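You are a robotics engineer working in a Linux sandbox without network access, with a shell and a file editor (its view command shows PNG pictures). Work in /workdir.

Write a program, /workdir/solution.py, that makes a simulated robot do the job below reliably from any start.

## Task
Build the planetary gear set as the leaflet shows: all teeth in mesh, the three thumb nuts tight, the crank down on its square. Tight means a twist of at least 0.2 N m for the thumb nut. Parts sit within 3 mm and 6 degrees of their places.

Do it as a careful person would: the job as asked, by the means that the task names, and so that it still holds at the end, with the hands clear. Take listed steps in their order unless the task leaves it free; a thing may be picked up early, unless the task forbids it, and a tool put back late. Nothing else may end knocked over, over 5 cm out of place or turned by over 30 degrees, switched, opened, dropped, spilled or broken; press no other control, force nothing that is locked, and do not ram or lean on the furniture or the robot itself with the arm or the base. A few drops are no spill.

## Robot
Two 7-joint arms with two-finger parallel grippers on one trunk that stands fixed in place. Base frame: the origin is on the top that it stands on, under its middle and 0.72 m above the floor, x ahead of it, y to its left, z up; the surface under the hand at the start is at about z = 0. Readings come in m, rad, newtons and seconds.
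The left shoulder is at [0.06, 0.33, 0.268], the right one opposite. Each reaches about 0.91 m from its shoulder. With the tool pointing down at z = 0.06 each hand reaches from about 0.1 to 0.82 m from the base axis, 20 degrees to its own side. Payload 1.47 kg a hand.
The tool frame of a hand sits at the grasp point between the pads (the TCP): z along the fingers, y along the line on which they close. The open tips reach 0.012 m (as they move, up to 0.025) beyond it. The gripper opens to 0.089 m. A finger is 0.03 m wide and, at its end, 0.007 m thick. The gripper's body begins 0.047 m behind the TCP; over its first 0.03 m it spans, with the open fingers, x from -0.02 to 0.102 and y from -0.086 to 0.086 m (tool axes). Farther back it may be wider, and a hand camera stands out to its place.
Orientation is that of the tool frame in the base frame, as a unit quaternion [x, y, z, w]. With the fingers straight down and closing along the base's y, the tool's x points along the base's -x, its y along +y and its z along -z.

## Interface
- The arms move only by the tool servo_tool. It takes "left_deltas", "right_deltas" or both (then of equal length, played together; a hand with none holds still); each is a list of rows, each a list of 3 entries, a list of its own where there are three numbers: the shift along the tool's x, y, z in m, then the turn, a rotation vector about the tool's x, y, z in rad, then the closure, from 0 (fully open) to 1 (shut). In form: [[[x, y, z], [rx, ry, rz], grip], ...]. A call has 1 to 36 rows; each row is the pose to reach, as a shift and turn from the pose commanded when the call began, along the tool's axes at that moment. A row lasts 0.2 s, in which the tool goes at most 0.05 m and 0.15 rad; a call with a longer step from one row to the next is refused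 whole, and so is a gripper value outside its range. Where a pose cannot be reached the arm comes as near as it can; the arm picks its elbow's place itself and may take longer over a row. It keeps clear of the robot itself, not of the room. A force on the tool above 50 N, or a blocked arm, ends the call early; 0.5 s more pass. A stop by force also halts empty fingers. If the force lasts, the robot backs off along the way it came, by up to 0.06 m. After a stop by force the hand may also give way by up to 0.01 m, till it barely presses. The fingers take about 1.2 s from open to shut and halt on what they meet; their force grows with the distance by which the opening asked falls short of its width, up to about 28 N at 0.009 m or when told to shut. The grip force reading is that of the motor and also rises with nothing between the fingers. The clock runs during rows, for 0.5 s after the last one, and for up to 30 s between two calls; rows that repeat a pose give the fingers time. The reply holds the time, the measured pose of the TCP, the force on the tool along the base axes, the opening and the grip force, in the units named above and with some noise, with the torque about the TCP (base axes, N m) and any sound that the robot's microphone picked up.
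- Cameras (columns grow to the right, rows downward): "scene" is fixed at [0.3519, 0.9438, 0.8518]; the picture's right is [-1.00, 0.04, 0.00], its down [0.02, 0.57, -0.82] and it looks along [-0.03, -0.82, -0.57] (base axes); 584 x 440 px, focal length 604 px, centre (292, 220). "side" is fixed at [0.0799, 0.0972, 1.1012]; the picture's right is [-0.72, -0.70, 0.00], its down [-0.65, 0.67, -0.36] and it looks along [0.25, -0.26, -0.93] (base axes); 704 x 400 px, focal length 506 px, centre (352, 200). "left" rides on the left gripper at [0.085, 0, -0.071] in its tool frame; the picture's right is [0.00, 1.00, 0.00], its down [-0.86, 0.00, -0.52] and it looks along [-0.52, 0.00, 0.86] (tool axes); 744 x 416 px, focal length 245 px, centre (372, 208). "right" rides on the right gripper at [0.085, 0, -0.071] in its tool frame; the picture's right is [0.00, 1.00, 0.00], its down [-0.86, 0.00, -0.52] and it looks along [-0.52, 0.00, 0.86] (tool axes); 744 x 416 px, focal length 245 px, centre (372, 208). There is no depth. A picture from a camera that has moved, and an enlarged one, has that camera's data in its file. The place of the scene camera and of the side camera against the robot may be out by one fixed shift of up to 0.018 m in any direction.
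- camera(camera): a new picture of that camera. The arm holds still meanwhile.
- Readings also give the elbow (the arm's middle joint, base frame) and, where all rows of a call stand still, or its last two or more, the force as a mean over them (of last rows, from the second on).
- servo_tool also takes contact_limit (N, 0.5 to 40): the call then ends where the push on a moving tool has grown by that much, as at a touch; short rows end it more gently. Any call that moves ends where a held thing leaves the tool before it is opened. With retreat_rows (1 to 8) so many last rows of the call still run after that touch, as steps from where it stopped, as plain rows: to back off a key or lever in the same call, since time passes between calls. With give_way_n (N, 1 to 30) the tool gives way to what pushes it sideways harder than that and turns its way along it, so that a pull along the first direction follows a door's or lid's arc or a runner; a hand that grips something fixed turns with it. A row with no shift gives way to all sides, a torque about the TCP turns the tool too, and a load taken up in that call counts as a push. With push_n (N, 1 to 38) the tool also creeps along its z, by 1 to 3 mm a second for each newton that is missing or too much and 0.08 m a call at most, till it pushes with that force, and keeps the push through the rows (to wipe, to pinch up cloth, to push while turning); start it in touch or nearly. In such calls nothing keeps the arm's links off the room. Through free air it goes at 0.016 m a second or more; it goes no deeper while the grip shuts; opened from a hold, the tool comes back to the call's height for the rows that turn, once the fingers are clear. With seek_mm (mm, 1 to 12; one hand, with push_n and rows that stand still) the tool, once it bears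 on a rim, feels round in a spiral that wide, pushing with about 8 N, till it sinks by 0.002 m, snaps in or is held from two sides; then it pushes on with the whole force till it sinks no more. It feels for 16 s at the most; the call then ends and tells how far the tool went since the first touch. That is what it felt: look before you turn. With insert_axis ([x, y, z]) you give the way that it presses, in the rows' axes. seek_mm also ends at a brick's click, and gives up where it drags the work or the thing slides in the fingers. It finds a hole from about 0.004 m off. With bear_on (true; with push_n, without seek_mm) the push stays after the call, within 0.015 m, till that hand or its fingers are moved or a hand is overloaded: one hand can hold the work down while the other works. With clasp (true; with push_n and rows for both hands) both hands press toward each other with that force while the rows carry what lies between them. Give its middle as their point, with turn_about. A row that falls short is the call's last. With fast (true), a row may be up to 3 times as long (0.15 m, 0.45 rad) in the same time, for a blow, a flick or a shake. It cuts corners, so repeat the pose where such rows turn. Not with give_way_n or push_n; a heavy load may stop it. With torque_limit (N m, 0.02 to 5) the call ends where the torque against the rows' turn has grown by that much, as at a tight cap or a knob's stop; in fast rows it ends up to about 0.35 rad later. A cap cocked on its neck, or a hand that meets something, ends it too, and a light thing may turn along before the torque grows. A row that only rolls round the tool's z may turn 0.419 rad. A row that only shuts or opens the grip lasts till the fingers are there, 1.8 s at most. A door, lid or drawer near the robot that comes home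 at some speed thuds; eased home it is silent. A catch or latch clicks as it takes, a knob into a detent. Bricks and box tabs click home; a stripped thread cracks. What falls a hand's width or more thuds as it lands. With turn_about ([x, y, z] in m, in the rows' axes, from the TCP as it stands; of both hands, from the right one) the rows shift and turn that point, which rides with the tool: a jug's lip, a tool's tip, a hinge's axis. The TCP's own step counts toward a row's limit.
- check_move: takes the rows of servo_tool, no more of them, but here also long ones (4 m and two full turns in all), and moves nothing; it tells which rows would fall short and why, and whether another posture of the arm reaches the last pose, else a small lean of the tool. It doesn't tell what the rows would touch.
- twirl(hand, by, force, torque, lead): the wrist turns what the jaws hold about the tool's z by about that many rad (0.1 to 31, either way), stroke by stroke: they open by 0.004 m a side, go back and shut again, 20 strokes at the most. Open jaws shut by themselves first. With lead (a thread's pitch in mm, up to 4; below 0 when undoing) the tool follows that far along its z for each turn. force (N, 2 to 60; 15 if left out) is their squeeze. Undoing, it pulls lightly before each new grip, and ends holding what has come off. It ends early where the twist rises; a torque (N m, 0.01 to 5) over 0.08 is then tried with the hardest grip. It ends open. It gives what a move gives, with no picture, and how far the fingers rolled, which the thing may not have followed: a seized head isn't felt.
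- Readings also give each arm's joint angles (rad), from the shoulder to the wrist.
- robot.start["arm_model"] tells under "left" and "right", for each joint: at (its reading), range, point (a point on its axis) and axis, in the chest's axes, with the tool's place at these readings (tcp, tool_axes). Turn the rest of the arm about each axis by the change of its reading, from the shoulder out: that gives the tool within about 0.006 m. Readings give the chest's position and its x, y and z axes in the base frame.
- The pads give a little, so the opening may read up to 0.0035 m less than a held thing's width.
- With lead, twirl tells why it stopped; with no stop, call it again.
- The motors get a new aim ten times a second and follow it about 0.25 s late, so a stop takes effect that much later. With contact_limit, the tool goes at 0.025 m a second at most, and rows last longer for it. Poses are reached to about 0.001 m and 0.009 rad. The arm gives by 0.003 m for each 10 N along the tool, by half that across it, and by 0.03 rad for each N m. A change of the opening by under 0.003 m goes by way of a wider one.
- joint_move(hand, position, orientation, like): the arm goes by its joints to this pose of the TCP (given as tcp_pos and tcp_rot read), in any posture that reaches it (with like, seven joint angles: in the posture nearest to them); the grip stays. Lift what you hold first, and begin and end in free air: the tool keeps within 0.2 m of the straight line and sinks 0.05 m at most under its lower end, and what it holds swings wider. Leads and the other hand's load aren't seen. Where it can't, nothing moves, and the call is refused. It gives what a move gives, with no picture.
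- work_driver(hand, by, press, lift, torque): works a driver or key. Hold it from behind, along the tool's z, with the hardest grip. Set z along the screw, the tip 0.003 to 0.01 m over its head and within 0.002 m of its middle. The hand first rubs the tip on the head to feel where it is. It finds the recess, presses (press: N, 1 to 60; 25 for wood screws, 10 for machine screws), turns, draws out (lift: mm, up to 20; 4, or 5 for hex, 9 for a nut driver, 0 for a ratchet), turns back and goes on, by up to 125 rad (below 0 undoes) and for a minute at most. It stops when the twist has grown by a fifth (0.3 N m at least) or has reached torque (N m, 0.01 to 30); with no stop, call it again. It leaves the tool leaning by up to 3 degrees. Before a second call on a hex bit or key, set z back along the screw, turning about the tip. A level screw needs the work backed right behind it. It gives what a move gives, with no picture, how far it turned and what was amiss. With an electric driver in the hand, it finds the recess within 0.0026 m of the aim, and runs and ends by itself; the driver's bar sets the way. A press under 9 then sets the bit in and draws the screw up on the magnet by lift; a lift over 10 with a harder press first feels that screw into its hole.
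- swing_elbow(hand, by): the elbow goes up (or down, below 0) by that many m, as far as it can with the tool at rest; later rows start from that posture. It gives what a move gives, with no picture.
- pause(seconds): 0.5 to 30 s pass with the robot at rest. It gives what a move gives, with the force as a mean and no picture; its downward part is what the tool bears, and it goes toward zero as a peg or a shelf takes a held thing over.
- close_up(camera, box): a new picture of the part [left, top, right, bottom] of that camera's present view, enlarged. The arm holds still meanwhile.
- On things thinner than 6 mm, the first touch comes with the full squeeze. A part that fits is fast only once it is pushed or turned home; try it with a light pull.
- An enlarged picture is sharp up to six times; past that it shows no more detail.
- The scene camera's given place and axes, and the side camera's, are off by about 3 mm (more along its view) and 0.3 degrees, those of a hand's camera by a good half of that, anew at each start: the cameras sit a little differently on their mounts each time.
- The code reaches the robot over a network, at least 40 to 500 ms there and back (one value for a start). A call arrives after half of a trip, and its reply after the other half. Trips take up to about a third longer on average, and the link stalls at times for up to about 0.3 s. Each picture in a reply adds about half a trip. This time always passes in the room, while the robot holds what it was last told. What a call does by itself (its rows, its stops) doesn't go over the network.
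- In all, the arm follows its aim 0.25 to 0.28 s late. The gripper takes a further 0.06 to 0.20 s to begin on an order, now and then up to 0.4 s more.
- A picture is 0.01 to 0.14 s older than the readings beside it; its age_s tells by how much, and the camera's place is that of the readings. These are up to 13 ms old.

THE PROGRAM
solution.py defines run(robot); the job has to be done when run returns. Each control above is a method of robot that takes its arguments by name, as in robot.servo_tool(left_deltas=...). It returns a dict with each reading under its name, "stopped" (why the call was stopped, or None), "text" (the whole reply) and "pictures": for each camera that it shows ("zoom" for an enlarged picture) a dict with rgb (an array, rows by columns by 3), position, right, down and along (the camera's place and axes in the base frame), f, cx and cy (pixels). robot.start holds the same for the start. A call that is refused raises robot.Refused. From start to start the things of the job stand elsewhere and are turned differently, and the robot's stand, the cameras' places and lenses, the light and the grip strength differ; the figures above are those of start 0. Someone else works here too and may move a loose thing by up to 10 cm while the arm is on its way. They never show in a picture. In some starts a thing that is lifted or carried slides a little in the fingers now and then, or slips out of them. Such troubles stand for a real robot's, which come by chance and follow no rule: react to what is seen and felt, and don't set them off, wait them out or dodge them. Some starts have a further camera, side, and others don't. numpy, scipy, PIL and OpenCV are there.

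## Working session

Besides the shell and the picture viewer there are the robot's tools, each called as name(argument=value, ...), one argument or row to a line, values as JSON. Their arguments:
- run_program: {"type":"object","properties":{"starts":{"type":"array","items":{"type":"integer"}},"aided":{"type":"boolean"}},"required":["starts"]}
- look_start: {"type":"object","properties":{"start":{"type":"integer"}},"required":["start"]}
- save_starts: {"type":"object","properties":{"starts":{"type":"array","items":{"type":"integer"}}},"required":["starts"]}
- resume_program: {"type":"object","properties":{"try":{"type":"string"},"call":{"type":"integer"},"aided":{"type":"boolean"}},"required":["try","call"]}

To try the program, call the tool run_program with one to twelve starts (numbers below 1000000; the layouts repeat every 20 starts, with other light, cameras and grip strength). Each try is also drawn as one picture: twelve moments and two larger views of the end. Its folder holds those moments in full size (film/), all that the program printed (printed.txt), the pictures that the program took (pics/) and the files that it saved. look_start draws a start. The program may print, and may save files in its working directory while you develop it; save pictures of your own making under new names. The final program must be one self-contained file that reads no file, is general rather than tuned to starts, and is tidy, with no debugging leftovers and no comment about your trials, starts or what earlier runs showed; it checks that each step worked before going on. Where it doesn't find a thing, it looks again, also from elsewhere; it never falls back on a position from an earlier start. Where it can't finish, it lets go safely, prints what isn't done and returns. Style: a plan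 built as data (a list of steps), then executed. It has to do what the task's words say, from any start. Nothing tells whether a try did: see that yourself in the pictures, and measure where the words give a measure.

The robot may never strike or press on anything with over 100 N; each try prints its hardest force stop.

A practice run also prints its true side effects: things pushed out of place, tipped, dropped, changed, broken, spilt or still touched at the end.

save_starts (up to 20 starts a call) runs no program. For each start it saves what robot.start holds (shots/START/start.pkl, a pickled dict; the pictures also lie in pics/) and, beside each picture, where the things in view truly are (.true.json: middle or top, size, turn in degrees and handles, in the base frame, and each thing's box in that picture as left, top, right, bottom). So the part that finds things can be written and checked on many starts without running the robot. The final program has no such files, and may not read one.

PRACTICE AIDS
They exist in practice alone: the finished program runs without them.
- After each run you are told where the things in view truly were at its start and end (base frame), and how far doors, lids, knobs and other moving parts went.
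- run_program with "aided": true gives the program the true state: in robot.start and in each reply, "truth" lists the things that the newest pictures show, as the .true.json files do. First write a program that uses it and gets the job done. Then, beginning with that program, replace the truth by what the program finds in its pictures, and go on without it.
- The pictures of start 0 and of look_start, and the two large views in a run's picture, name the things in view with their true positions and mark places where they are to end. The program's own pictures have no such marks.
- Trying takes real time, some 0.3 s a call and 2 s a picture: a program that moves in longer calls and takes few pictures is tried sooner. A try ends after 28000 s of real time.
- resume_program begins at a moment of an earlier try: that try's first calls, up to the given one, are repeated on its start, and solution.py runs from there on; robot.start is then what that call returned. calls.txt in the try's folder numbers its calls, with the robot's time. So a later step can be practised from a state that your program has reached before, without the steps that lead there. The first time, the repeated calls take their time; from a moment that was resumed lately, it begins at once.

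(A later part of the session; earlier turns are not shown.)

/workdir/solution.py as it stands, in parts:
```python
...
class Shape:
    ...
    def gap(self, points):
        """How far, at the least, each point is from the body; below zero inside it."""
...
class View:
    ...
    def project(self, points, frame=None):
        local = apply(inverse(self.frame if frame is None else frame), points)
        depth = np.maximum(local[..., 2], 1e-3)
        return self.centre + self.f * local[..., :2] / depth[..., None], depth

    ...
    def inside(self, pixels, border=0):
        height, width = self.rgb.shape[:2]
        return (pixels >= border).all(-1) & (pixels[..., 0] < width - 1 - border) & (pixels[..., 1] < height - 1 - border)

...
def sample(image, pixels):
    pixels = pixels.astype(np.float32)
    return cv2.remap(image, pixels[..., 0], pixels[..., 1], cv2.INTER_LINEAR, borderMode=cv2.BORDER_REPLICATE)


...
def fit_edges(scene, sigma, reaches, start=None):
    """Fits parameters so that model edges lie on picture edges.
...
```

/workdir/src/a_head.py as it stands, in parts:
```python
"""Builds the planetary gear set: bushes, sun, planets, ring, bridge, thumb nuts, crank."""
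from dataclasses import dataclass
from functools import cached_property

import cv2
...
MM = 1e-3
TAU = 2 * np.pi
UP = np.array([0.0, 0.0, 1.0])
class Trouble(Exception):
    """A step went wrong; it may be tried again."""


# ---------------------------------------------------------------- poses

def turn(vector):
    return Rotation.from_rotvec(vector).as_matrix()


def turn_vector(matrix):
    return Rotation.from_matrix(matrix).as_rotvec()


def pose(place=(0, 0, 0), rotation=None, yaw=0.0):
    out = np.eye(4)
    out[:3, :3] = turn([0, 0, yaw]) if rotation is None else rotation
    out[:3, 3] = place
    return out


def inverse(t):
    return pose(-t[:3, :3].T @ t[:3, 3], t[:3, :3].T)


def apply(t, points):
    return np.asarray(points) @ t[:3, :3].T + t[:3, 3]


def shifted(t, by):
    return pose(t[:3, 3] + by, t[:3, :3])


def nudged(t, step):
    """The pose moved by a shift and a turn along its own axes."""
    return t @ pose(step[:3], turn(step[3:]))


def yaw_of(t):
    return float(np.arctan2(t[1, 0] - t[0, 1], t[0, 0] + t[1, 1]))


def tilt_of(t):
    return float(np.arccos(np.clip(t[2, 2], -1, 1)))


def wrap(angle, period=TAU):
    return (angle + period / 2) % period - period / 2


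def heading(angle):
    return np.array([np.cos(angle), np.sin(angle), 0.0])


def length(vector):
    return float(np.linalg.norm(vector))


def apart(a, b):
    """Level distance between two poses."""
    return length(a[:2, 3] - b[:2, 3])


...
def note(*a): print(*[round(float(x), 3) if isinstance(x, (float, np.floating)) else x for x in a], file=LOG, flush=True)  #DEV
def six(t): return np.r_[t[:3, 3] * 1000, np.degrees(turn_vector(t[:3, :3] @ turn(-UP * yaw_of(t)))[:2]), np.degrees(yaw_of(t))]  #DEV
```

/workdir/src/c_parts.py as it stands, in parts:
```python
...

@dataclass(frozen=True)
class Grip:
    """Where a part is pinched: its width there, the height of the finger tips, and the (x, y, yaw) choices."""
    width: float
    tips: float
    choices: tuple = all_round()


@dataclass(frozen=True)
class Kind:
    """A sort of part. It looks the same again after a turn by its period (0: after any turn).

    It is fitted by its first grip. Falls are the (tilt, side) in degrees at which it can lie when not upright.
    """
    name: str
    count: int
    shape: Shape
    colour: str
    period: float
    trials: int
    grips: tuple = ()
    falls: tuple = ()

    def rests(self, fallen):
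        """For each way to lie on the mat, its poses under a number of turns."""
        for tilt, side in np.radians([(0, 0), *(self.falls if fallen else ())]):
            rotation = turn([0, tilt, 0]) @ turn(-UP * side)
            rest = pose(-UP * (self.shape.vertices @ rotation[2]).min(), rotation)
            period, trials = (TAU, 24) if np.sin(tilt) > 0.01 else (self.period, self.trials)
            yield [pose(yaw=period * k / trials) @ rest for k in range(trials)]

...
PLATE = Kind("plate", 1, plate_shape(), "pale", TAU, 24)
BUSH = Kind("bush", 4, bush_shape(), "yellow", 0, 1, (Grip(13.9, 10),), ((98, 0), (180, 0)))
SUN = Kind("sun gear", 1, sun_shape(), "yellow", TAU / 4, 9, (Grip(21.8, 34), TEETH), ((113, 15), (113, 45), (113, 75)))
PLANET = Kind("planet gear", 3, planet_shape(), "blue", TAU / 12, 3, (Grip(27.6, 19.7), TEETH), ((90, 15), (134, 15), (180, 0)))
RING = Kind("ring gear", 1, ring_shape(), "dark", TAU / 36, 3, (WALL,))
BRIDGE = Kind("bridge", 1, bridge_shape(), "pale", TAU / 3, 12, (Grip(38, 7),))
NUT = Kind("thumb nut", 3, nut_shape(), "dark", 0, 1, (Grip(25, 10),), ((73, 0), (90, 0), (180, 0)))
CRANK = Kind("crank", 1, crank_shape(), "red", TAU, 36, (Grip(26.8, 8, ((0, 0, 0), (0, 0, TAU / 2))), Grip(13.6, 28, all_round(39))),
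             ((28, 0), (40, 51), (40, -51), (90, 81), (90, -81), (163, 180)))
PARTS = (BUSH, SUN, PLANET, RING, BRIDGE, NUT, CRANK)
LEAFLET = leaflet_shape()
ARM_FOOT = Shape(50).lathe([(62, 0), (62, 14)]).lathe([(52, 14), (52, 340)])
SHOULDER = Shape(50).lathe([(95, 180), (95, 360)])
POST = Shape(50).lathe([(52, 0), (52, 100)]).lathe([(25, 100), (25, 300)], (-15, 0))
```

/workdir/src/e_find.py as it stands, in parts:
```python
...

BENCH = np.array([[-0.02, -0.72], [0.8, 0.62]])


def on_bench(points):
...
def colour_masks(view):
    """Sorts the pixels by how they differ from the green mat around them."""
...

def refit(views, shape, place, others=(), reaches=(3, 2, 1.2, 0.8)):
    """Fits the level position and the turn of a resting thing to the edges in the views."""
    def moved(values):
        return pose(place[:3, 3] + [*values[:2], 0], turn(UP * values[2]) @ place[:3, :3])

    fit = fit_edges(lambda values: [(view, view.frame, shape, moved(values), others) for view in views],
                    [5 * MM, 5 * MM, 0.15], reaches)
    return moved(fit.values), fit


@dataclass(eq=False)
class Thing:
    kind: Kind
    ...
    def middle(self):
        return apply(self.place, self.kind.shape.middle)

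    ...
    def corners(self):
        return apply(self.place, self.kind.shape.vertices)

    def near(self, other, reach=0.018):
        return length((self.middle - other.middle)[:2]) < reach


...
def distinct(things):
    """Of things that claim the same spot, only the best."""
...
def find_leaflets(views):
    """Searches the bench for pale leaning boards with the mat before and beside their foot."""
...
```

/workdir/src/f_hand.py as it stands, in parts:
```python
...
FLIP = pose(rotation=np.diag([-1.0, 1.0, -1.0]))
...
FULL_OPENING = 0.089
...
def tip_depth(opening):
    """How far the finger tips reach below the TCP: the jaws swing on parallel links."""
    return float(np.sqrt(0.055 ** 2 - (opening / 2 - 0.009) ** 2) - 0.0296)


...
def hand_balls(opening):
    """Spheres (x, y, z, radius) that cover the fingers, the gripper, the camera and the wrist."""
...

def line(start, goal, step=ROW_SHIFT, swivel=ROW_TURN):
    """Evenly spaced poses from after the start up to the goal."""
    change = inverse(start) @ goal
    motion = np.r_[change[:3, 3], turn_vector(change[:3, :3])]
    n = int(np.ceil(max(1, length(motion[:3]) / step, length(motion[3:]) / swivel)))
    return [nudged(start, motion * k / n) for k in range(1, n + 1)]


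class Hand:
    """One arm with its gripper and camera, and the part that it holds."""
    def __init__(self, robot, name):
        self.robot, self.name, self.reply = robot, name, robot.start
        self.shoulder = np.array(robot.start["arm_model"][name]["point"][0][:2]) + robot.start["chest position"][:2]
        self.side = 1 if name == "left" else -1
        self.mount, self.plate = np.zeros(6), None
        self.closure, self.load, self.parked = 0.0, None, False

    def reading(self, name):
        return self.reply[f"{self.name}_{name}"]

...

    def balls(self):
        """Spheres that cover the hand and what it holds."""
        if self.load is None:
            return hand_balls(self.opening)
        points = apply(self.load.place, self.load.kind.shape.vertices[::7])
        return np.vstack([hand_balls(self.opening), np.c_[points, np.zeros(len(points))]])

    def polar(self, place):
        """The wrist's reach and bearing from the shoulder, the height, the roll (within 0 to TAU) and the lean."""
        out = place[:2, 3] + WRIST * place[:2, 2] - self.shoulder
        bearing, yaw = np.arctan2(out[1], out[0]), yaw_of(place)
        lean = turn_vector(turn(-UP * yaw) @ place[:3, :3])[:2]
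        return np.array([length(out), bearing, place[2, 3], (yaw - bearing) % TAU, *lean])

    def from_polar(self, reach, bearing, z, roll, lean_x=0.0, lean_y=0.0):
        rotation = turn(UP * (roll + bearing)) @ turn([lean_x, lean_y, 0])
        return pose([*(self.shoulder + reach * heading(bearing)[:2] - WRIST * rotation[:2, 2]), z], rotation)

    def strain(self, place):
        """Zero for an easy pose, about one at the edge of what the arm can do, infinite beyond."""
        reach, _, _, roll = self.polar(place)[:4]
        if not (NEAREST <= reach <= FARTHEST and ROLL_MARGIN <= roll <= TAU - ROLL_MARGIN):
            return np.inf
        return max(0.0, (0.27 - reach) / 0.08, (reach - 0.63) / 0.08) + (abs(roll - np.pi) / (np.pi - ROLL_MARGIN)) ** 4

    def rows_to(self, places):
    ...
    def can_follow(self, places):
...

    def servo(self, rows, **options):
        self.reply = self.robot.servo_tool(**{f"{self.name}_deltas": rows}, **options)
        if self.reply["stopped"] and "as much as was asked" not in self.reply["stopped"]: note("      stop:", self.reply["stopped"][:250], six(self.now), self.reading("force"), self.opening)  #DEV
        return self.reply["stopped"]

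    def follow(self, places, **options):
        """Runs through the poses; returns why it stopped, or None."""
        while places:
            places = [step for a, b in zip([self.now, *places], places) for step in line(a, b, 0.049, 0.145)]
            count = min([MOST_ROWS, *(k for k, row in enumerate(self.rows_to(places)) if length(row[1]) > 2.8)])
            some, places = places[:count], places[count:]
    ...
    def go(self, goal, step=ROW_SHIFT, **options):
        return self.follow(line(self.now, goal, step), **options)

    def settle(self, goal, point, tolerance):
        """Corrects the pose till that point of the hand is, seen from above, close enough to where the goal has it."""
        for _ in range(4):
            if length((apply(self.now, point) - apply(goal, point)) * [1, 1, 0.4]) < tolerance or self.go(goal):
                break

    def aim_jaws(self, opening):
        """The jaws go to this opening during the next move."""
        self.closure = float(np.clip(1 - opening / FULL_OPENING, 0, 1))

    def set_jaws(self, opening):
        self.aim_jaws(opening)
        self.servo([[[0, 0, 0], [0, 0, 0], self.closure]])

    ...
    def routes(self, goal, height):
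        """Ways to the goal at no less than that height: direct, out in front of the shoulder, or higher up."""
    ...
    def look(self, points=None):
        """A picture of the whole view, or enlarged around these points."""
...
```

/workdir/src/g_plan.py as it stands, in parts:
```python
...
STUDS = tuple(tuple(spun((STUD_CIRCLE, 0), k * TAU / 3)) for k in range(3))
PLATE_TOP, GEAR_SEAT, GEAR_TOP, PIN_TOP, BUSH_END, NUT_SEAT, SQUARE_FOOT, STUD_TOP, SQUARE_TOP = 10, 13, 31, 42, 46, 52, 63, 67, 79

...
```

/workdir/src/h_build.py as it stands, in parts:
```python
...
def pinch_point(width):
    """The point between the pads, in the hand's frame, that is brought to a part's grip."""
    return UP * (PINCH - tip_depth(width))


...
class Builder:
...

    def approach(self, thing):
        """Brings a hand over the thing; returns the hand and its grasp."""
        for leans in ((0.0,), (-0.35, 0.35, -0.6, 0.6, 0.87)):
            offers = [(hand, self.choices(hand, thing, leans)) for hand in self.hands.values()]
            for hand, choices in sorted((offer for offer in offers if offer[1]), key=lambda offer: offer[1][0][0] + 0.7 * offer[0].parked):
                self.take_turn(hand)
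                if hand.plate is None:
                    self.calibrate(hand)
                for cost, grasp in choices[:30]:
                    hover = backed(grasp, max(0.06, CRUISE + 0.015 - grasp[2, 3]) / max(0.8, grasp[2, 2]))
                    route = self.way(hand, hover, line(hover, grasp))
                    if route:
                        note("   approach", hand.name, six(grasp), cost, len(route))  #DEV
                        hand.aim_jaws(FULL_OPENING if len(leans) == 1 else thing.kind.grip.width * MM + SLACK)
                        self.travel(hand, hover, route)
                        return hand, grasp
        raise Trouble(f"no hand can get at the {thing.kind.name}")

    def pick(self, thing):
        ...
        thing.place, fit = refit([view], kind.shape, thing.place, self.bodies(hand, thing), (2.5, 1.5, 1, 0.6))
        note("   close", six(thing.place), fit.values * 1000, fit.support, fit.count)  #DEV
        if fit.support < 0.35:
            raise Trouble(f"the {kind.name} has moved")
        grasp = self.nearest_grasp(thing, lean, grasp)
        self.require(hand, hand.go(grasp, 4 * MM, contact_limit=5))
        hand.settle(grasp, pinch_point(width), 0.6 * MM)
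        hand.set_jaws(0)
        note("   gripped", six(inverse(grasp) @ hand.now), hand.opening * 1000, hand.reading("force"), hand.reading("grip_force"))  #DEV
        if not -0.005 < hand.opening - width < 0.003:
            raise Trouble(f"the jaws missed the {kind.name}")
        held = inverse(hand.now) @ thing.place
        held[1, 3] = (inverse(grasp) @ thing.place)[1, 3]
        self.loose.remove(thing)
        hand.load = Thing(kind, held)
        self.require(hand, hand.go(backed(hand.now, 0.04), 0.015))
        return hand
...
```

```bash
cd /workdir; python3 - <<'E'
p='src/e_find.py'; s=open(p).read()
a=s.index("def refit("); b=s.index("@dataclass(eq=False)\nclass Thing")
s=s[:a]+'''def refit(views, shape, place, others=(), reaches=(3, 2, 1.2, 0.8), sigma=RESTING, pivot=None, start=np.zeros(6)):
    """Fits a thing's pose to the edges in the views.

    It shifts and turns along the pivot's axes (those of the base, at its middle) wherever sigma isn't zero.
    """
    free, sigma = np.flatnonzero(sigma), np.array(sigma)
    pivot = pose(apply(place, shape.middle)) if pivot is None else pivot

    def moved(values):
        return nudged(pivot, values @ np.eye(6)[free]) @ inverse(pivot) @ place

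    fit = fit_edges(lambda values: [(view, view.frame, shape, moved(values), others) for view in views],
                    sigma[free], reaches, np.array(start)[free])
    return moved(fit.values), fit


def best_fit(trials):
    return max(trials, key=lambda trial: trial[1].support)


'''+s[b:]
s=s.replace('''BENCH = np.array([[-0.02, -0.72], [0.8, 0.62]])
''','''BENCH = np.array([[-0.02, -0.72], [0.8, 0.62]])
RESTING = (5 * MM, 5 * MM, 0, 0, 0, 0.15)
''')
open(p,'w').write(s)

p='src/f_hand.py'; s=open(p).read()
s=s.replace('''        self.closure, self.load, self.parked = 0.0, None, False
''','''        self.closure, self.parked = 0.0, False
        self.load, self.grip = None, None
''')
s=s.replace('''    def balls(self):
        """Spheres''','''    def holds(self):
        """Whether the jaws are shut on something as wide as the part's grip."""
        return self.closure == 1 and -0.005 < self.opening - self.grip.width * MM < 0.004

    def balls(self):
        """Spheres''')
s=s.replace('''    def servo(self, rows, **options):
        self.reply = self.robot.servo_tool(**{f"{self.name}_deltas": rows}, **options)
''','''    def servo(self, rows, **options):
        return self.call(self.robot.servo_tool, **{f"{self.name}_deltas": rows}, **options)

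    def call(self, control, **arguments):
        """Works one of the robot's controls; returns why it stopped, or None."""
        try:
            self.reply = control(**arguments)
        except self.robot.Refused as refusal:
            raise Trouble(f"the robot refused: {refusal}") from None
''')
s=s.replace('''    def settle(self''','''    def unwind(self, goal):
        """Goes by the joints, into a posture like the first one."""
        tool = goal @ FLIP
        return self.call(self.robot.joint_move, hand=self.name, position=tool[:3, 3].tolist(),
                         orientation=Rotation.from_matrix(tool[:3, :3]).as_quat().tolist(),
                         like=list(self.robot.start[f"{self.name}_joint angles"]))

    def settle(self''')
s=s.replace('''def line(start, goal''','''def lowest(place, balls):
    return (apply(place, balls[:, :3])[:, 2] - balls[:, 3]).min()


def line(start, goal''')
open(p,'w').write(s)

p='src/g_plan.py'; s=open(p).read()
s=s.replace("PLATE_TOP, GEAR_SEAT, GEAR_TOP, PIN_TOP, BUSH_END, NUT_SEAT, SQUARE_FOOT, STUD_TOP, SQUARE_TOP = 10, 13, 31, 42, 46, 52, 63, 67, 79",
"PLATE_TOP, GEAR_SEAT, GEAR_TOP, PIN_TOP, BUSH_END = 10, 13, 31, 42, 46\nNUT_SEAT, THREAD_TOP, SQUARE_FOOT, STUD_TOP, SQUARE_TOP = 52, 57.2, 63, 67, 79")
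a=s.index("@dataclass(frozen=True)\nclass Step")
s=s[:a]+'''@dataclass(frozen=True)
class Step:
    """What to do with which part: where on the plate, and at which heights its underside enters and ends (mm)."""
    name: str
    action: str
    kind: Kind
    at: tuple
    entry: float
    seat: float
    turned: object = any_way

    def place(self, yaw=0.0):
        return pose(np.r_[self.at, self.seat] * MM, yaw=yaw)


PLAN = [
    Step("bush on the middle pin", "fit", BUSH, (0, 0), PIN_TOP, PLATE_TOP),
    *(Step(f"bush on stud {k + 1}", "fit", BUSH, at, STUD_TOP, PLATE_TOP) for k, at in enumerate(STUDS)),
    Step("sun gear on the middle bush", "fit", SUN, (0, 0), BUSH_END, GEAR_SEAT),
    *(Step(f"planet gear {k + 1} in mesh", "fit", PLANET, at, BUSH_END, GEAR_SEAT, into_sun) for k, at in enumerate(STUDS)),
    Step("ring gear in mesh", "fit", RING, (0, 0), GEAR_TOP, PLATE_TOP, over_planets),
    Step("bridge on the studs", "fit", BRIDGE, (0, 0), STUD_TOP, BUSH_END, over_studs),
    *(step for k, at in enumerate(STUDS) for step in (
        Step(f"thumb nut on stud {k + 1}", "fit", NUT, at, STUD_TOP, THREAD_TOP),
        Step(f"thumb nut {k + 1} tight", "tighten", NUT, at, THREAD_TOP, NUT_SEAT))),
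    Step("crank down on the square", "fit", CRANK, (0, 0), SQUARE_TOP, SQUARE_FOOT, on_square),
]


'''
open(p,'w').write(s)
E
git -C /workdir status >/dev/null 2>&1; mv src/h_build.py keep/h_build_013.py
cat > src/h_bench.py <<'E'
# ---------------------------------------------------------------- what stands where

SURE = 0.38


class Bench:
    """All that is known of the things on the bench. Built things are kept in the plate's frame."""

    def __init__(self, hands):
        self.hands = hands
        self.plate, self.leaflets, self.views = None, [], []
        self.loose, self.built, self.mirages = [], [], []
        self.disturbed = False

    def plate_for(self, hand):
        return self.plate if hand.plate is None else hand.plate

    def work(self, hand, *without):
        """(shape, pose) of the parts that are built in."""
        return [(thing.kind.shape, self.plate_for(hand) @ thing.place) for thing in self.built if thing not in without]

    def bodies(self, hand, *without):
        """(shape, pose) of all that stands on the bench."""
        bodies = [(POST, pose()), *((LEAFLET, place) for place in self.leaflets)]
        for other in self.hands:
            bodies += [(shape, pose([*other.shoulder, 0])) for shape in (ARM_FOOT, SHOULDER)[:1 if other is hand else 2]]
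        if self.plate is not None and PLATE not in without:
            bodies.append((PLATE.shape, self.plate_for(hand)))
        return bodies + [(thing.kind.shape, thing.place) for thing in self.loose if thing not in without] + self.work(hand, *without)

    def room(self, hand, places, balls, *without):
        """By how much the spheres keep clear of everything at these poses, beyond each thing's berth."""
        points = np.vstack([apply(place, balls[:, :3]) for place in places])
        radii = np.tile(balls[:, 3], len(places))
        return min((shape.gap(apply(inverse(place), points)) - radii).min() - shape.berth
                   for shape, place in self.bodies(hand, *without))

    def spot(self, hand, view, kinds):
        """The loose things in the view. The leaflets, whose pictures show parts too, and the work are left out."""
        view.blocks += [(LEAFLET, place) for place in self.leaflets] + self.work(hand)
        view.masks = None
        found = spot(view, kinds, self.disturbed)
        for thing in found:
            thing.merit *= 0.6 ** sum(mirage.kind is thing.kind and mirage.near(thing) for mirage in self.mirages)
        return found

    def take_stock(self, found):
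        """Keeps the best of the things found; returns whether nothing is missing or in doubt."""
        found = [thing for thing in distinct(found) if thing.merit > 0.2]
        if self.plate is None:
            self.plate = next((thing.place for thing in found if thing.kind is PLATE and thing.merit > SURE), None)
        wanted = {kind.name: kind.count - sum(thing.kind is kind for thing in self.built) for kind in PARTS}
        self.loose = [thing for kind in PARTS for thing in [thing for thing in found if thing.kind is kind][:wanted[kind.name]]]
        note("   stock", six(self.plate) if self.plate is not None else None, *map(six, self.leaflets))  #DEV
        for thing in found: note("      ", "+" if thing in self.loose else "-", thing.kind.name, six(thing.place), thing.merit)  #DEV
        return self.plate is not None and sum(thing.merit > SURE for thing in self.loose) == sum(wanted.values())

    def free_spots(self, hand, radius):
        """Places where the mat was seen bare and nothing is known to stand, the nearest to the plate first."""
        disc = np.array([heading(angle) * radius * share for angle in np.arange(12) * TAU / 12 for share in (0.3, 0.65, 1)])
        spots = np.array([(x, y, 0) for x in np.arange(0.24, 0.55, 0.02) for y in np.arange(-0.52, 0.3, 0.02)])
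        bare = np.zeros((len(spots), len(disc)), bool)
        for view in self.views:
            pixels = view.project(spots[:, None] + disc)[0]
            bare |= view.inside(pixels) & (sample(colour_masks(view)["mat"].astype(np.float32), pixels) > 0.5)
        spots = sorted(spots[bare.all(1)], key=lambda place: length(place - self.plate[:3, 3]) + abs(place[0] - 0.38))
        return (place for place in spots if self.room(hand, [pose(place)], np.array([[0, 0, 0.005, radius]])) > 0)


E
cat > src/i_arms.py <<'E'
# ---------------------------------------------------------------- getting about and looking

CRUISE, HIGH = 0.09, 0.35
LOOKOUTS = (
    [("right", 0.37, y, HIGH, -TAU / 4) for y in (-0.44, -0.18, 0.1)] + [("left", 0.37, y, HIGH, TAU / 4) for y in (0.25, -0.12)],
    [("right", x, y, 0.22, TAU / 2) for x, y in ((0.3, 0.12), (0.3, -0.1), (0.32, -0.33), (0.3, -0.55), (0.5, -0.45), (0.5, 0.05))],
)


class Arms:
    """Moves one hand at a time about the bench, and looks with it."""

    def __init__(self, robot):
        self.robot = robot
        self.hands = {name: Hand(robot, name) for name in ("left", "right")}
        self.bench = Bench(list(self.hands.values()))
        self.active = self.hands["right"]

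    def way(self, hand, goal, then=(), height=CRUISE):
        """A clear route to the goal that the arm can follow, and the poses after it too; or None."""
        balls = hand.balls()
        sag = max(place[2, 3] - lowest(place, balls) for place in (hand.now, goal))
        needed = min(0.002, self.bench.room(hand, [hand.now, goal], balls) - MM)
        clear = (route for route in hand.routes(goal, height + sag) if self.bench.room(hand, route, balls) > needed)
        return next((route for route in islice(clear, 3) if hand.can_follow([*route, *then])), None)

    def reach(self, hand, goal, then=(), height=CRUISE):
        """Goes to the goal if there is a way; returns whether there was."""
        route = self.way(hand, goal, then, height)
        if route:
            require(hand.follow(route))
        return bool(route)

    def travel(self, hand, goal, height=CRUISE):
        if not self.reach(hand, goal, height=height):
            raise Trouble("there is no clear way")

    def rise(self, hand):
        """Draws the hand up out of the work and brings it to an easy pose in front of its shoulder."""
        away = UP if hand.load else hand.now[:3, 2]
        if hand.now[2, 3] < 0.14:
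            hand.go(shifted(hand.now, away * (0.15 - hand.now[2, 3]) / max(away[2], 0.7)), 0.01, contact_limit=20)
        goal = hand.from_polar(0.38, -0.3 * hand.side, 0.2 if hand.load else HIGH, np.pi)
        if not self.reach(hand, goal):
            hand.go(shifted(hand.now, UP * (HIGH - hand.now[2, 3])), contact_limit=20)
            require(hand.unwind(shifted(goal, UP * (HIGH - goal[2, 3]))))

    def park(self, hand):
        if not hand.parked:
            if hand.now[2, 3] < HIGH - 0.05:
                self.rise(hand)
            self.travel(hand, hand.from_polar(0.47, 1.3 * hand.side, HIGH + 0.03, np.pi - hand.side), HIGH - 0.03)
            hand.parked = True

    def take_turn(self, hand):
        """Puts the other hand aside and brings this one in over the bench."""
        for other in self.hands.values():
            if other is not hand:
                self.park(other)
        self.active = hand
        if hand.parked:
            hand.parked = False
            self.travel(hand, hand.from_polar(0.36, -0.2 * hand.side, HIGH, np.pi), HIGH - 0.03)

    def survey(self):
        """Looks over the bench, and again from elsewhere, till the plate and all loose parts are found."""
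        bench, found = self.bench, []
        bench.views = []
        for lookouts in LOOKOUTS:
            looks = []
            for name, x, y, z, yaw in lookouts:
                hand = self.hands[name]
                self.take_turn(hand)
                if self.reach(hand, pose([x, y, z], yaw=yaw), height=z - 0.03):
                    looks.append((hand, hand.look()))
            bench.views += [view for _, view in looks]
            bench.leaflets = bench.leaflets or find_leaflets(bench.views)
            found += [thing for hand, view in looks for thing in bench.spot(hand, view, (PLATE, *PARTS))]
            if bench.take_stock(found):
                break
        if bench.plate is None:
            raise Trouble("the plate was not found")

    def look_round(self, hand, middle):
        """Pictures of the plate from three sides, with the hand over that point."""
        bearing, roll = hand.polar(pose(middle))[1], hand.polar(hand.now)[3]
        for side in sorted((1.2, np.pi, TAU - 1.2), key=lambda side: abs(side - np.clip(100 * (roll - np.pi), 0, TAU))):
            if self.reach(hand, pose([*middle[:2], 0.16], yaw=bearing + side)):
                yield hand.look(apply(self.bench.plate_for(hand), PLATE.shape.vertices))

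    def calibrate(self, hand):
        """Learns where this hand's camera sits and where it finds the plate."""
        plate = self.bench.plate
        views, others = list(self.look_round(hand, plate[:3, 3])), self.bench.bodies(hand, PLATE)

        def moved(values):
            return nudged(plate, np.r_[values[6:8], 0, 0, 0, values[8]])

        fit = fit_edges(lambda values: [(view, nudged(view.stated, values[:6]), PLATE.shape, moved(values), others) for view in views],
                        [2 * MM] * 3 + [0.004] * 3 + [5 * MM] * 2 + [0.03], (6, 4, 2.5, 1.5, 1, 0.7))
        note("calibrate", hand.name, fit.values * 1000, fit.support, fit.count)  #DEV
        if fit.support < 0.4:
            self.bench.plate = self.bench.plate if self.bench.built else None
            raise Trouble("the plate could not be measured")
        hand.mount, hand.plate = fit.values[:6], moved(fit.values)
        self.bench.plate = hand.plate

    def check_plate(self, hand, view):
        """Measures the plate anew, as this hand finds it in its present posture."""
        others = self.bench.bodies(hand, PLATE) + ([(hand.load.kind.shape, hand.now @ hand.load.place)] if hand.load else [])
        place, fit = refit([view], PLATE.shape, hand.plate, others, sigma=[1.5 * MM] * 3 + [0, 0, 0.01])
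        note("   plate", fit.values * 1000, fit.support, fit.count, six(place))  #DEV
        if fit.support > 0.4:
            hand.plate = place


E
cat > src/j_pick.py <<'E'
# ---------------------------------------------------------------- picking up and setting down

SLACK, PINCH = 0.018, 0.007
LEANS = (-0.6, -0.35, 0.35, 0.6, 0.75, 0.9, 1.05)


def pinch_point(width):
    """The point between the pads, in the hand's frame, that is brought to a part's grip."""
    return UP * (PINCH - tip_depth(width))


def overhang(lean):
    """How far the corners of the finger tips reach below the pinch point."""
    return PINCH * max(0.0, np.cos(lean)) + 0.009 * abs(np.sin(lean))


def backed(place, by):
    return place @ pose(UP * by)


def grasps(thing, grip, lean):
    """Poses of the hand that pinch the thing with level jaws, leaning by that much about their line."""
    ground = thing.corners[:, 2].min()
    for x, y, yaw in grip.choices:
        frame = thing.place @ pose([x * MM, y * MM, 0], yaw=yaw)
        if abs(frame[2, 1]) < 0.135:
            skew = lean - np.arctan2(-frame[2, 0], frame[2, 2])
            pinch = frame @ pose(UP * (grip.tips * MM + overhang(skew)), turn([0, skew, 0]))
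            rise = max(0.0, ground + 2 * MM + overhang(lean) - pinch[2, 3])
            if rise < 0.009:
                yield shifted(pinch, UP * rise) @ pose(-pinch_point(grip.width * MM))


def nearest_grasp(thing, grip, wanted, lean):
    """The grasp on the thing that is much like the wanted one, or None."""
    def change(grasp):
        step = inverse(wanted) @ grasp
        return length(step[:3, 3]) + 0.05 * length(turn_vector(step[:3, :3]))

    return min((grasp for grasp in grasps(thing, grip, lean) if change(grasp) < 0.025), key=change, default=None)


def lays(load, grip):
    """Ways to put the load on the mat at the origin, the more upright the cheaper: (cost, pose of the hand)."""
    tilts, balls = np.radians([0, *(tilt for tilt, _ in load.kind.falls)]), hand_balls(grip.width * MM)
    found = []
    for lean in np.arange(-18, 23) * 0.05:
        hand = pose(rotation=turn([0, lean, 0]))
        held = Thing(load.kind, hand @ load.place)
        hand = shifted(hand, -np.r_[held.middle[:2], held.corners[:, 2].min()])
        rest = tilts[np.abs(tilts - tilt_of(held.place)).argmin()]
        fall = abs(rest - tilt_of(held.place))
        if fall < 0.3 and lowest(hand, balls) > MM:
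            found.append((4 * rest + 8 * fall + lean ** 2, hand))
    return sorted(found, key=lambda lay: lay[0])


class Handler(Arms):
    """Picks loose parts up and sets them down."""

    def __init__(self, robot):
        super().__init__(robot)
        self.tried = []

    def grasp_cost(self, hand, thing, grip, grasp):
        """How hard the grasp is for this arm, and how tight the room for its fingers; infinite if it can't be done."""
        shut, wide = hand_balls(grip.width * MM + 3 * MM), hand_balls(grip.width * MM + SLACK)
        cost = hand.strain(grasp) + hand.strain(backed(grasp, 0.08))
        if cost == np.inf or lowest(grasp, shut) < 0:
            return np.inf
        if (thing.kind.shape.gap(apply(inverse(thing.place) @ grasp, shut[:, :3])) - shut[:, 3]).min() < -MM:
            return np.inf
        room = self.bench.room(hand, [backed(grasp, by) for by in (0, 0.015, 0.035, 0.06, 0.09)], wide, thing)
        repeats = sum(other is hand and np.allclose(grasp, place, atol=0.2) and apart(grasp, place) < 0.01 for other, place in self.tried)
        return cost + 2 * max(0.0, 1 - room / 0.015) + 0.7 * repeats if room > 0 else np.inf

    def choices(self, hand, thing, leans):
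        """The grasps that this hand has room for, best first: (cost, grip, grasp)."""
        upright, found = tilt_of(thing.place) < 0.1, []
        for grip, lean in product(thing.kind.grips[:1 if upright else None], leans):
            for grasp in grasps(thing, grip, lean):
                cost = self.grasp_cost(hand, thing, grip, grasp) + (3 if upright else 1) * abs(lean)
                if cost < np.inf and not upright:
                    cost += min((cost for cost, _ in lays(Thing(thing.kind, inverse(grasp) @ thing.place), grip)), default=np.inf)
                if cost < np.inf:
                    found.append((cost, grip, grasp))
        return sorted(found, key=lambda choice: choice[0])

    def approach(self, thing):
        """Brings a hand over the thing; returns the hand and its grasp."""
        for leans in ((0.0,), LEANS) if tilt_of(thing.place) < 0.1 else ((0.0, *LEANS),):
            offers = [(hand, self.choices(hand, thing, leans)) for hand in self.hands.values()]
            for hand, choices in sorted((offer for offer in offers if offer[1]), key=lambda offer: offer[1][0][0] + 0.7 * offer[0].parked):
                self.take_turn(hand)
                if hand.plate is None:
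                    self.calibrate(hand)
                for cost, hand.grip, grasp in choices[:40]:
                    hover = backed(grasp, max(0.06, CRUISE + 0.015 - grasp[2, 3]) / max(0.8, grasp[2, 2]))
                    hand.aim_jaws(FULL_OPENING if len(leans) == 1 else hand.grip.width * MM + SLACK)
                    if self.reach(hand, hover, line(hover, grasp)):
                        note("   approach", hand.name, six(grasp), cost)  #DEV
                        self.tried.append((hand, grasp))
                        return hand, grasp
        raise Trouble(f"no hand can get at the {thing.kind.name}")

    def sight(self, hand, thing):
        """Finds the thing anew from above: where it was, or else where it has been moved to."""
        view, others = hand.look(), self.bench.bodies(hand, thing)
        seen = [new for new in self.bench.spot(hand, view, [thing.kind])
                if not any(new.near(old) for old in self.bench.loose if old is not thing)]
        place, fit = best_fit(refit([view], thing.kind.shape, start.place, others, (5, 3, 2, 1.2, 0.8))
                              for start in (thing, *seen) if start.near(thing, 0.03))
        note("   seen", six(place), fit.support, [(six(new.place)[[0, 1, 3, 4]].round(), round(new.merit, 2)) for new in seen])  #DEV
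        moved = [new for new in seen if new.merit > SURE and new.near(thing, 0.2)]
        if fit.support < 0.45 and not moved:
            self.bench.mirages.append(thing)
            raise Trouble(f"the {thing.kind.name} is no longer there")
        thing.place = place if fit.support >= 0.45 else moved[0].place

    def close_in(self, hand, thing, grasp):
        """Lowers the open jaws round the thing, looking on the way; returns the grasp, or None if it has moved."""
        lean = hand.polar(grasp)[5]
        self.sight(hand, thing)
        if (grasp := nearest_grasp(thing, hand.grip, grasp, lean)) is None:
            return None
        hand.aim_jaws(hand.grip.width * MM + SLACK)
        require(hand.go(backed(grasp, 0.03), 5 * MM, contact_limit=5))
        place, fit = refit([hand.look(thing.corners)], thing.kind.shape, thing.place, self.bench.bodies(hand, thing), (4, 2.5, 1.5, 1, 0.6))
        note("   close", six(place), fit.values * 1000, fit.support, fit.count)  #DEV
        if fit.support < 0.4:
            return None
        thing.place = place
        if (grasp := nearest_grasp(thing, hand.grip, grasp, lean)) is not None:
            require(hand.go(grasp, 4 * MM, contact_limit=5))
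            hand.settle(grasp, pinch_point(hand.grip.width * MM), 0.6 * MM)
        return grasp

    def pick(self, thing):
        """Returns the hand that has lifted the thing."""
        for _ in range(4):
            hand, grasp = self.approach(thing)
            if (grasp := self.close_in(hand, thing, grasp)) is not None:
                break
        else:
            raise Trouble(f"the {thing.kind.name} can't be made out")
        hand.set_jaws(0)
        note("   gripped", six(inverse(grasp) @ hand.now), hand.opening * 1000, hand.reading("force"), hand.reading("grip_force"))  #DEV
        if not hand.holds():
            raise Trouble(f"the jaws missed the {thing.kind.name}")
        hand.load = Thing(thing.kind, inverse(hand.now) @ thing.place)
        hand.load.place[1, 3] = (inverse(grasp) @ thing.place)[1, 3]
        self.bench.loose.remove(thing)
        require(hand.go(backed(hand.now, 0.04), 0.015))
        return hand

    def measure(self, hand):
        """Finds how the load sits in the hand; it may have slid between the pads."""
        load, now = hand.load, hand.now
        if not hand.holds():
            raise Trouble(f"the {load.kind.name} has slipped out")
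        view = hand.look(apply(now, load.corners))

        def trial(x, z, pitch):
            return refit([view], load.kind.shape, now @ load.place, (), (3, 2, 1.2, 0.8, 0.5, 0.4),
                         [4 * MM, 0.7 * MM, 4 * MM, 0.03, 0.15, 0.06], backed(now, pinch_point(hand.opening)[2]), [x, 0, z, 0, pitch, 0])

        place, fit = trial(0, 0, 0)
        if fit.support < 0.66:
            note("   in hand?", fit.values[:3] * 1000, np.degrees(fit.values[3:]), fit.support, fit.count)  #DEV
            place, fit = best_fit(trial(*start) for start in product((0, -5 * MM, 5 * MM), (0, -5 * MM, 5 * MM), (0, -0.15, 0.15)))
        note("   in hand", fit.values[:3] * 1000, np.degrees(fit.values[3:]), fit.support, fit.count)  #DEV
        if fit.support > 0.4:
            load.place = inverse(now) @ place

    def let_go(self, hand):
        """Opens the jaws a little and draws them back."""
        hand.set_jaws(hand.grip.width * MM + SLACK * 0.7)
        hand.load = None
        require(hand.go(backed(hand.now, 0.04), 0.015))

    def landings(self, hand):
        """Poses of the hand with its load on a free spot, best first. A lying part is to point toward the arm."""
        load, balls, found = hand.load, hand_balls(hand.opening + SLACK), []
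        spots = [place for berth in (0.045, 0.02) for place in islice(self.bench.free_spots(hand, load.kind.shape.radius + berth), 0, 15, 5)]
        for (rank, place), (cost, lay), k in product(enumerate(spots), lays(load, hand.grip)[:4], range(12)):
            goal = pose(place, yaw=k * TAU / 12) @ lay
            outward = (goal @ load.place)[:3, 2] @ heading(hand.polar(goal)[1])
            cost += 2 * hand.strain(goal) + 0.2 * rank + outward + 0.1 * abs(hand.polar(goal)[3] - hand.polar(hand.now)[3])
            if cost < np.inf and self.bench.room(hand, [goal, backed(goal, 0.04)], balls) > 0.003:
                found.append((cost, goal))
        return [goal for _, goal in sorted(found, key=lambda landing: landing[0])]

    def set_down(self, hand):
        """Puts the load on the mat, as upright as it can."""
        self.measure(hand)
        for goal in self.landings(hand)[:30]:
            hover = shifted(goal, UP * 0.07)
            if self.reach(hand, hover, line(hover, goal)):
                break
        else:
            raise Trouble(f"there is no room to set the {hand.load.kind.name} down")
        hand.go(shifted(goal, -UP * 6 * MM), 3 * MM, contact_limit=3)
        place = hand.now @ hand.load.place
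        note("   set down", six(place), six(hand.now), (hand.now[2, 3] - goal[2, 3]) * 1000, hand.opening * 1000)  #DEV
        if not hand.holds() or hand.now[2, 3] - goal[2, 3] > 0.012:
            raise Trouble(f"the {hand.load.kind.name} did not come down on the mat")
        thing = Thing(hand.load.kind, place, 1.0)
        rest = min((rest for rests in thing.kind.rests(True) for rest in rests),
                   key=lambda rest: length(rest[:3, 2] - place[:3, 2]) + 0.01 * length(rest[:3, 0] - place[:3, 0]))
        thing.place = shifted(rest, (thing.middle - Thing(thing.kind, rest).middle) * [1, 1, 0])
        self.bench.loose.append(thing)
        self.let_go(hand)


E
cat > src/k_build.py <<'E'
# ---------------------------------------------------------------- the work

TRIES = 7
TORQUE, LEAD = 0.32, 0.9
SEATED = (1 * MM, 1 * MM, 3 * MM, 0, 0, 0.15)


class Builder(Handler):
    """Carries out the steps of the plan and checks each."""

    def seats(self, hand, step):
        """Poses of the hand with its load in the step's place, best first."""
        yaw, period = step.turned(self.bench.built, step.at)
        balls, found = hand_balls(hand.opening + SLACK), []
        for angle in np.arange(yaw, yaw + TAU - 0.01, period or TAU / 24):
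            goal = hand.plate @ step.place(angle) @ inverse(hand.load.place)
            cost = hand.strain(goal) + 0.1 * abs(hand.polar(goal)[3] - hand.polar(hand.now)[3])
            if cost < np.inf and (room := self.bench.room(hand, [goal], balls)) > -3 * MM:
                found.append((cost + 4 * max(0.0, 1 - room / 0.008), goal))
        return [goal for _, goal in sorted(found, key=lambda choice: choice[0])]

    def load_on_plate(self, hand):
        return inverse(hand.plate) @ hand.now @ hand.load.place

    def seat_of(self, hand, step):
        """The pose of the hand that has its load in the step's place with the least turning."""
        yaw, period = step.turned(self.bench.built, step.at)
        present = yaw_of(self.load_on_plate(hand))
        return hand.plate @ step.place(present + (wrap(yaw - present, period) if period else 0)) @ inverse(hand.load.place)

    def press(self, hand, step, goal, force):
        """Lowers the load till it meets something; returns whether that is its seat."""
        hand.go(shifted(goal, -UP * 3 * MM), 2 * MM, contact_limit=force)
        note("   down", (self.load_on_plate(hand)[:3, 3] - step.place()[:3, 3]) * 1000, hand.reading("force"), hand.reading("wrist_torque"), hand.opening * 1000)  #DEV
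        if not hand.holds():
            raise Trouble(f"the {step.kind.name} has slipped out")
        return self.load_on_plate(hand)[2, 3] - step.seat * MM < 1.5 * MM

    def work_in(self, hand):
        """Bears down lightly while the load goes round in small circles and rocks about its axis."""
        part, places = hand.now @ hand.load.place, []
        rock = min(0.1, 3 * MM / hand.load.kind.shape.radius)
        for k in range(1, 33):
            size = min(k / 24, (32 - k) / 8)
            sway = pose(heading(k * TAU / 8) * size * 1.6 * MM, yaw=size * rock * np.sin(k * TAU / 5.3))
            places.append(part @ sway @ inverse(hand.load.place))
        hand.servo(hand.rows_to(places), push_n=5)
        note("   worked", hand.reply["stopped"], six(self.load_on_plate(hand)))  #DEV

    def insert(self, hand, step):
        """Measures load and plate, lines them up and lowers the load; returns whether it went home."""
        self.measure(hand)
        self.check_plate(hand, hand.look())
        goal = self.seat_of(hand, step)
        if tilt_of(goal) > 0.5 or self.bench.room(hand, [goal], hand_balls(hand.opening)) < -4 * MM:
            raise Trouble(f"the {step.kind.name} has slid too far in the fingers")
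        ready = shifted(goal, UP * (step.entry - step.seat + 4) * MM)
        require(hand.go(shifted(ready, UP * max(hand.now[2, 3] - ready[2, 3], 3 * MM))))
        if hand.go(ready, 5 * MM, contact_limit=6):
            return False
        hand.settle(ready, hand.load.place[:3, 3], 0.35 * MM)
        if self.press(hand, step, goal, 6):
            return True
        self.work_in(hand)
        return self.press(hand, step, goal, 10)

    def fetch(self, kind):
        """Returns a hand that holds such a part fit for building in. One that lies over or in a corner is set right first."""
        for _ in range(5):
            things = [thing for thing in self.bench.loose if thing.kind is kind]
            if not things:
                raise Trouble(f"no {kind.name} was found")
            hand = self.pick(min(things, key=lambda thing: min(3, self.active.strain(pose(thing.middle, yaw=np.pi))) - thing.merit))
            if hand.grip is kind.grips[0] and tilt_of(hand.load.place) < 0.4:
                return hand
            self.set_down(hand)
        raise Trouble(f"the {kind.name} can't be set upright")

    def fit(self, step):
        hand = self.fetch(step.kind)
        for goal in self.seats(hand, step)[:8]:
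            hover = shifted(goal, UP * (CRUISE - step.seat * MM))
            if self.reach(hand, hover, line(hover, goal)):
                break
        else:
            raise Trouble("the hand can't get to the place")
        for _ in range(3):
            if self.insert(hand, step):
                break
            require(hand.go(shifted(hand.now, UP * (CRUISE - self.load_on_plate(hand)[2, 3])), 0.008))
        else:
            raise Trouble(f"the {step.kind.name} does not go on")
        yaw = yaw_of(self.load_on_plate(hand))
        self.let_go(hand)
        if not self.inspect(hand, step, [yaw]):
            raise Trouble(f"the {step.kind.name} is not in its place")

    def tighten(self, step):
        hand, width = self.active, NUT.grips[0].width * MM
        nut = next(thing for thing in self.bench.built if thing.kind is NUT and apart(thing.place, step.place()) < 0.01)

        def grasp(yaw):
            return next(grasps(Thing(NUT, pose((hand.plate @ nut.place)[:3, 3], yaw=yaw)), NUT.grips[0], 0))

        goal = grasp(hand.polar(hand.plate @ nut.place)[1] + np.pi)
        hand.aim_jaws(width + SLACK * 0.7)
        self.travel(hand, backed(goal, 0.04))
        require(hand.go(goal, 4 * MM, contact_limit=5))
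        for _ in range(5):
            hand.settle(grasp(yaw_of(hand.now)), pinch_point(width), 0.6 * MM)
            stopped = hand.call(self.robot.twirl, hand=hand.name, by=31, lead=LEAD, torque=TORQUE)
            hand.aim_jaws(hand.opening)
            nut.place[2, 3] = max(step.seat * MM, nut.place[2, 3] - hand.reply["fingers rolled"] / TAU * LEAD * MM)
            note("   twirl", stopped, hand.reply["fingers rolled"], six(inverse(grasp(yaw_of(hand.now))) @ hand.now), hand.opening * 1000)  #DEV
            if stopped:
                break
        require(hand.go(backed(hand.now, 0.04), 0.015))
        if "torque asked" not in (stopped or "") or not self.inspect(hand, step, [0.0], nut):
            raise Trouble("the thumb nut did not come tight on its seat")

    def views_of_work(self, hand):
        """A picture from where the hand is, then, as long as more are wanted, from other sides."""
        hand.aim_jaws(FULL_OPENING)
        if tilt_of(hand.now) < 0.1 and apart(hand.now, hand.plate) < 0.1 and hand.now[2, 3] < 0.16:
            require(hand.go(shifted(hand.now, UP * (0.15 - hand.now[2, 3]))))
            yield hand.look(apply(hand.plate, PLATE.shape.vertices))
        yield from self.look_round(hand, hand.plate[:3, 3])

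    def inspect(self, hand, step, yaws, known=None):
        """Returns whether the step's part stands in its place; if so, notes it and how all toothed parts are turned."""
        bench = self.bench
        for view in self.views_of_work(hand):
            self.check_plate(hand, view)
            place, fit = best_fit(refit([view], step.kind.shape, hand.plate @ step.place(yaw), bench.bodies(hand, known),
                                        (2.5, 1.5, 1, 0.7), SEATED) for yaw in yaws)
            note("   inspect", step.kind.name, fit.values * 1000, fit.support, fit.count)  #DEV
            if fit.support > 0.4 and length(fit.values[:3]) < 2.8 * MM:
                bench.built = [thing for thing in bench.built if thing is not known]
                bench.built.append(Thing(step.kind, step.place(yaw_of(inverse(hand.plate) @ place))))
                break
        else:
            return False
        for thing in bench.built[:-1]:
            if thing.kind in (SUN, PLANET, RING):
                place, fit = refit([view], thing.kind.shape, hand.plate @ thing.place, bench.bodies(hand, thing), (2.5, 1.5, 1, 0.7))
                note("     built", thing.kind.name, six(inverse(hand.plate) @ place), fit.values * 1000, fit.support, fit.count)  #DEV
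                if fit.support > 0.35:
                    thing.place = pose(thing.place[:3, 3], yaw=yaw_of(inverse(hand.plate) @ place))
        return True

    def free_hand(self):
        """Gets the working hand clear and empty; returns whether it had a part to set down."""
        hand = self.active
        holding = hand.load is not None and hand.holds()
        if not holding:
            hand.load = None
            hand.set_jaws(min(FULL_OPENING, max(hand.opening + 0.006, 0.03)))
        self.rise(hand)
        if holding:
            self.set_down(hand)
        return holding

    def recover(self, step):
        """Clears up after a trouble and looks for what is lost; returns whether the step's part is in its place after all."""
        hand, self.bench.disturbed = self.active, True
        at_work = hand.plate is not None and apart(hand.now, hand.plate) < 0.13
        if self.free_hand() or step.action != "fit":
            return False
        if at_work and self.inspect(hand, step, [yaw_of(rest) for rest in next(step.kind.rests(False))]):
            return True
        self.survey()
        return False

    def carry_out(self, step):
        note("STEP", step.name, self.active.reply["clock"])  #DEV
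        self.tried = []
        for attempt in range(TRIES):
            try:
                if attempt and self.recover(step):
                    return
                if self.bench.plate is None:
                    self.survey()
                return getattr(self, step.action)(step)
            except Trouble as trouble:
                note("TROUBLE", trouble, self.active.reply["clock"], six(self.active.now), self.active.opening * 1000)  #DEV
                print(f"{step.name}: {trouble}")
        raise Trouble(f"{TRIES} tries have failed")

    def withdraw(self):
        """Leaves the hands empty and clear of the work."""
        for _ in range(3):
            with suppress(Trouble):
                if not self.free_hand():
                    return


def run(robot):
    builder, todo = Builder(robot), list(PLAN)
    try:
        while todo:
            builder.carry_out(todo[0])
            todo.pop(0)
        print("The gear set is built.")
    except Trouble as trouble:
        print(f"Stopped: {trouble}. Not done: {', '.join(step.name for step in todo)}.")
    builder.withdraw()
E
python3 - <<'E'
p='/workdir/src/a_head.py'; s=open(p).read()
s=s.replace("from dataclasses import dataclass\nfrom functools import cached_property\n","from contextlib import suppress\nfrom dataclasses import dataclass\nfrom functools import cached_property\nfrom itertools import islice, product\n")
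s=s.replace('''it may be tried again."""
''','''it may be tried again."""


def require(stopped):
    """Makes a trouble of a move that ended early."""
    if stopped:
        raise Trouble(stopped)
''')
open(p,'w').write(s)
p='/workdir/src/c_parts.py'; s=open(p).read()
s=s.replace("@dataclass(frozen=True)\nclass Kind","@dataclass(frozen=True, eq=False)\nclass Kind")
open(p,'w').write(s)
p='/workdir/src/h_bench.py'; s=open(p).read()
s=s.replace("{kind.name: kind.count","{kind: kind.count").replace("wanted[kind.name]","wanted[kind]")
open(p,'w').write(s)
E
cat src/*.py > solution.py; ./py -m pyflakes solution.py 2>&1 | head; grep -n "fingers rolled" -B1 -A2 runs/013_start0/log.txt | head -5; grep -c . solution.py; ls shots/0; ls runs/008_start20
```

```text
python3.13: No module named pyflakes
413-chest axes: [[1.0, 0.0, 0.0], [0.0, 1.0, 0.0], [0.0, 0.0, 1.0]]
414:fingers rolled: 18.5
415-strokes: 7 [1.13 0.66 2.07]
416-   twirl None clock: 599.8
--
1257
pics
start.pkl
calls.txt
data.pkl
film.png
log.txt
printed.txt
solution.py
```

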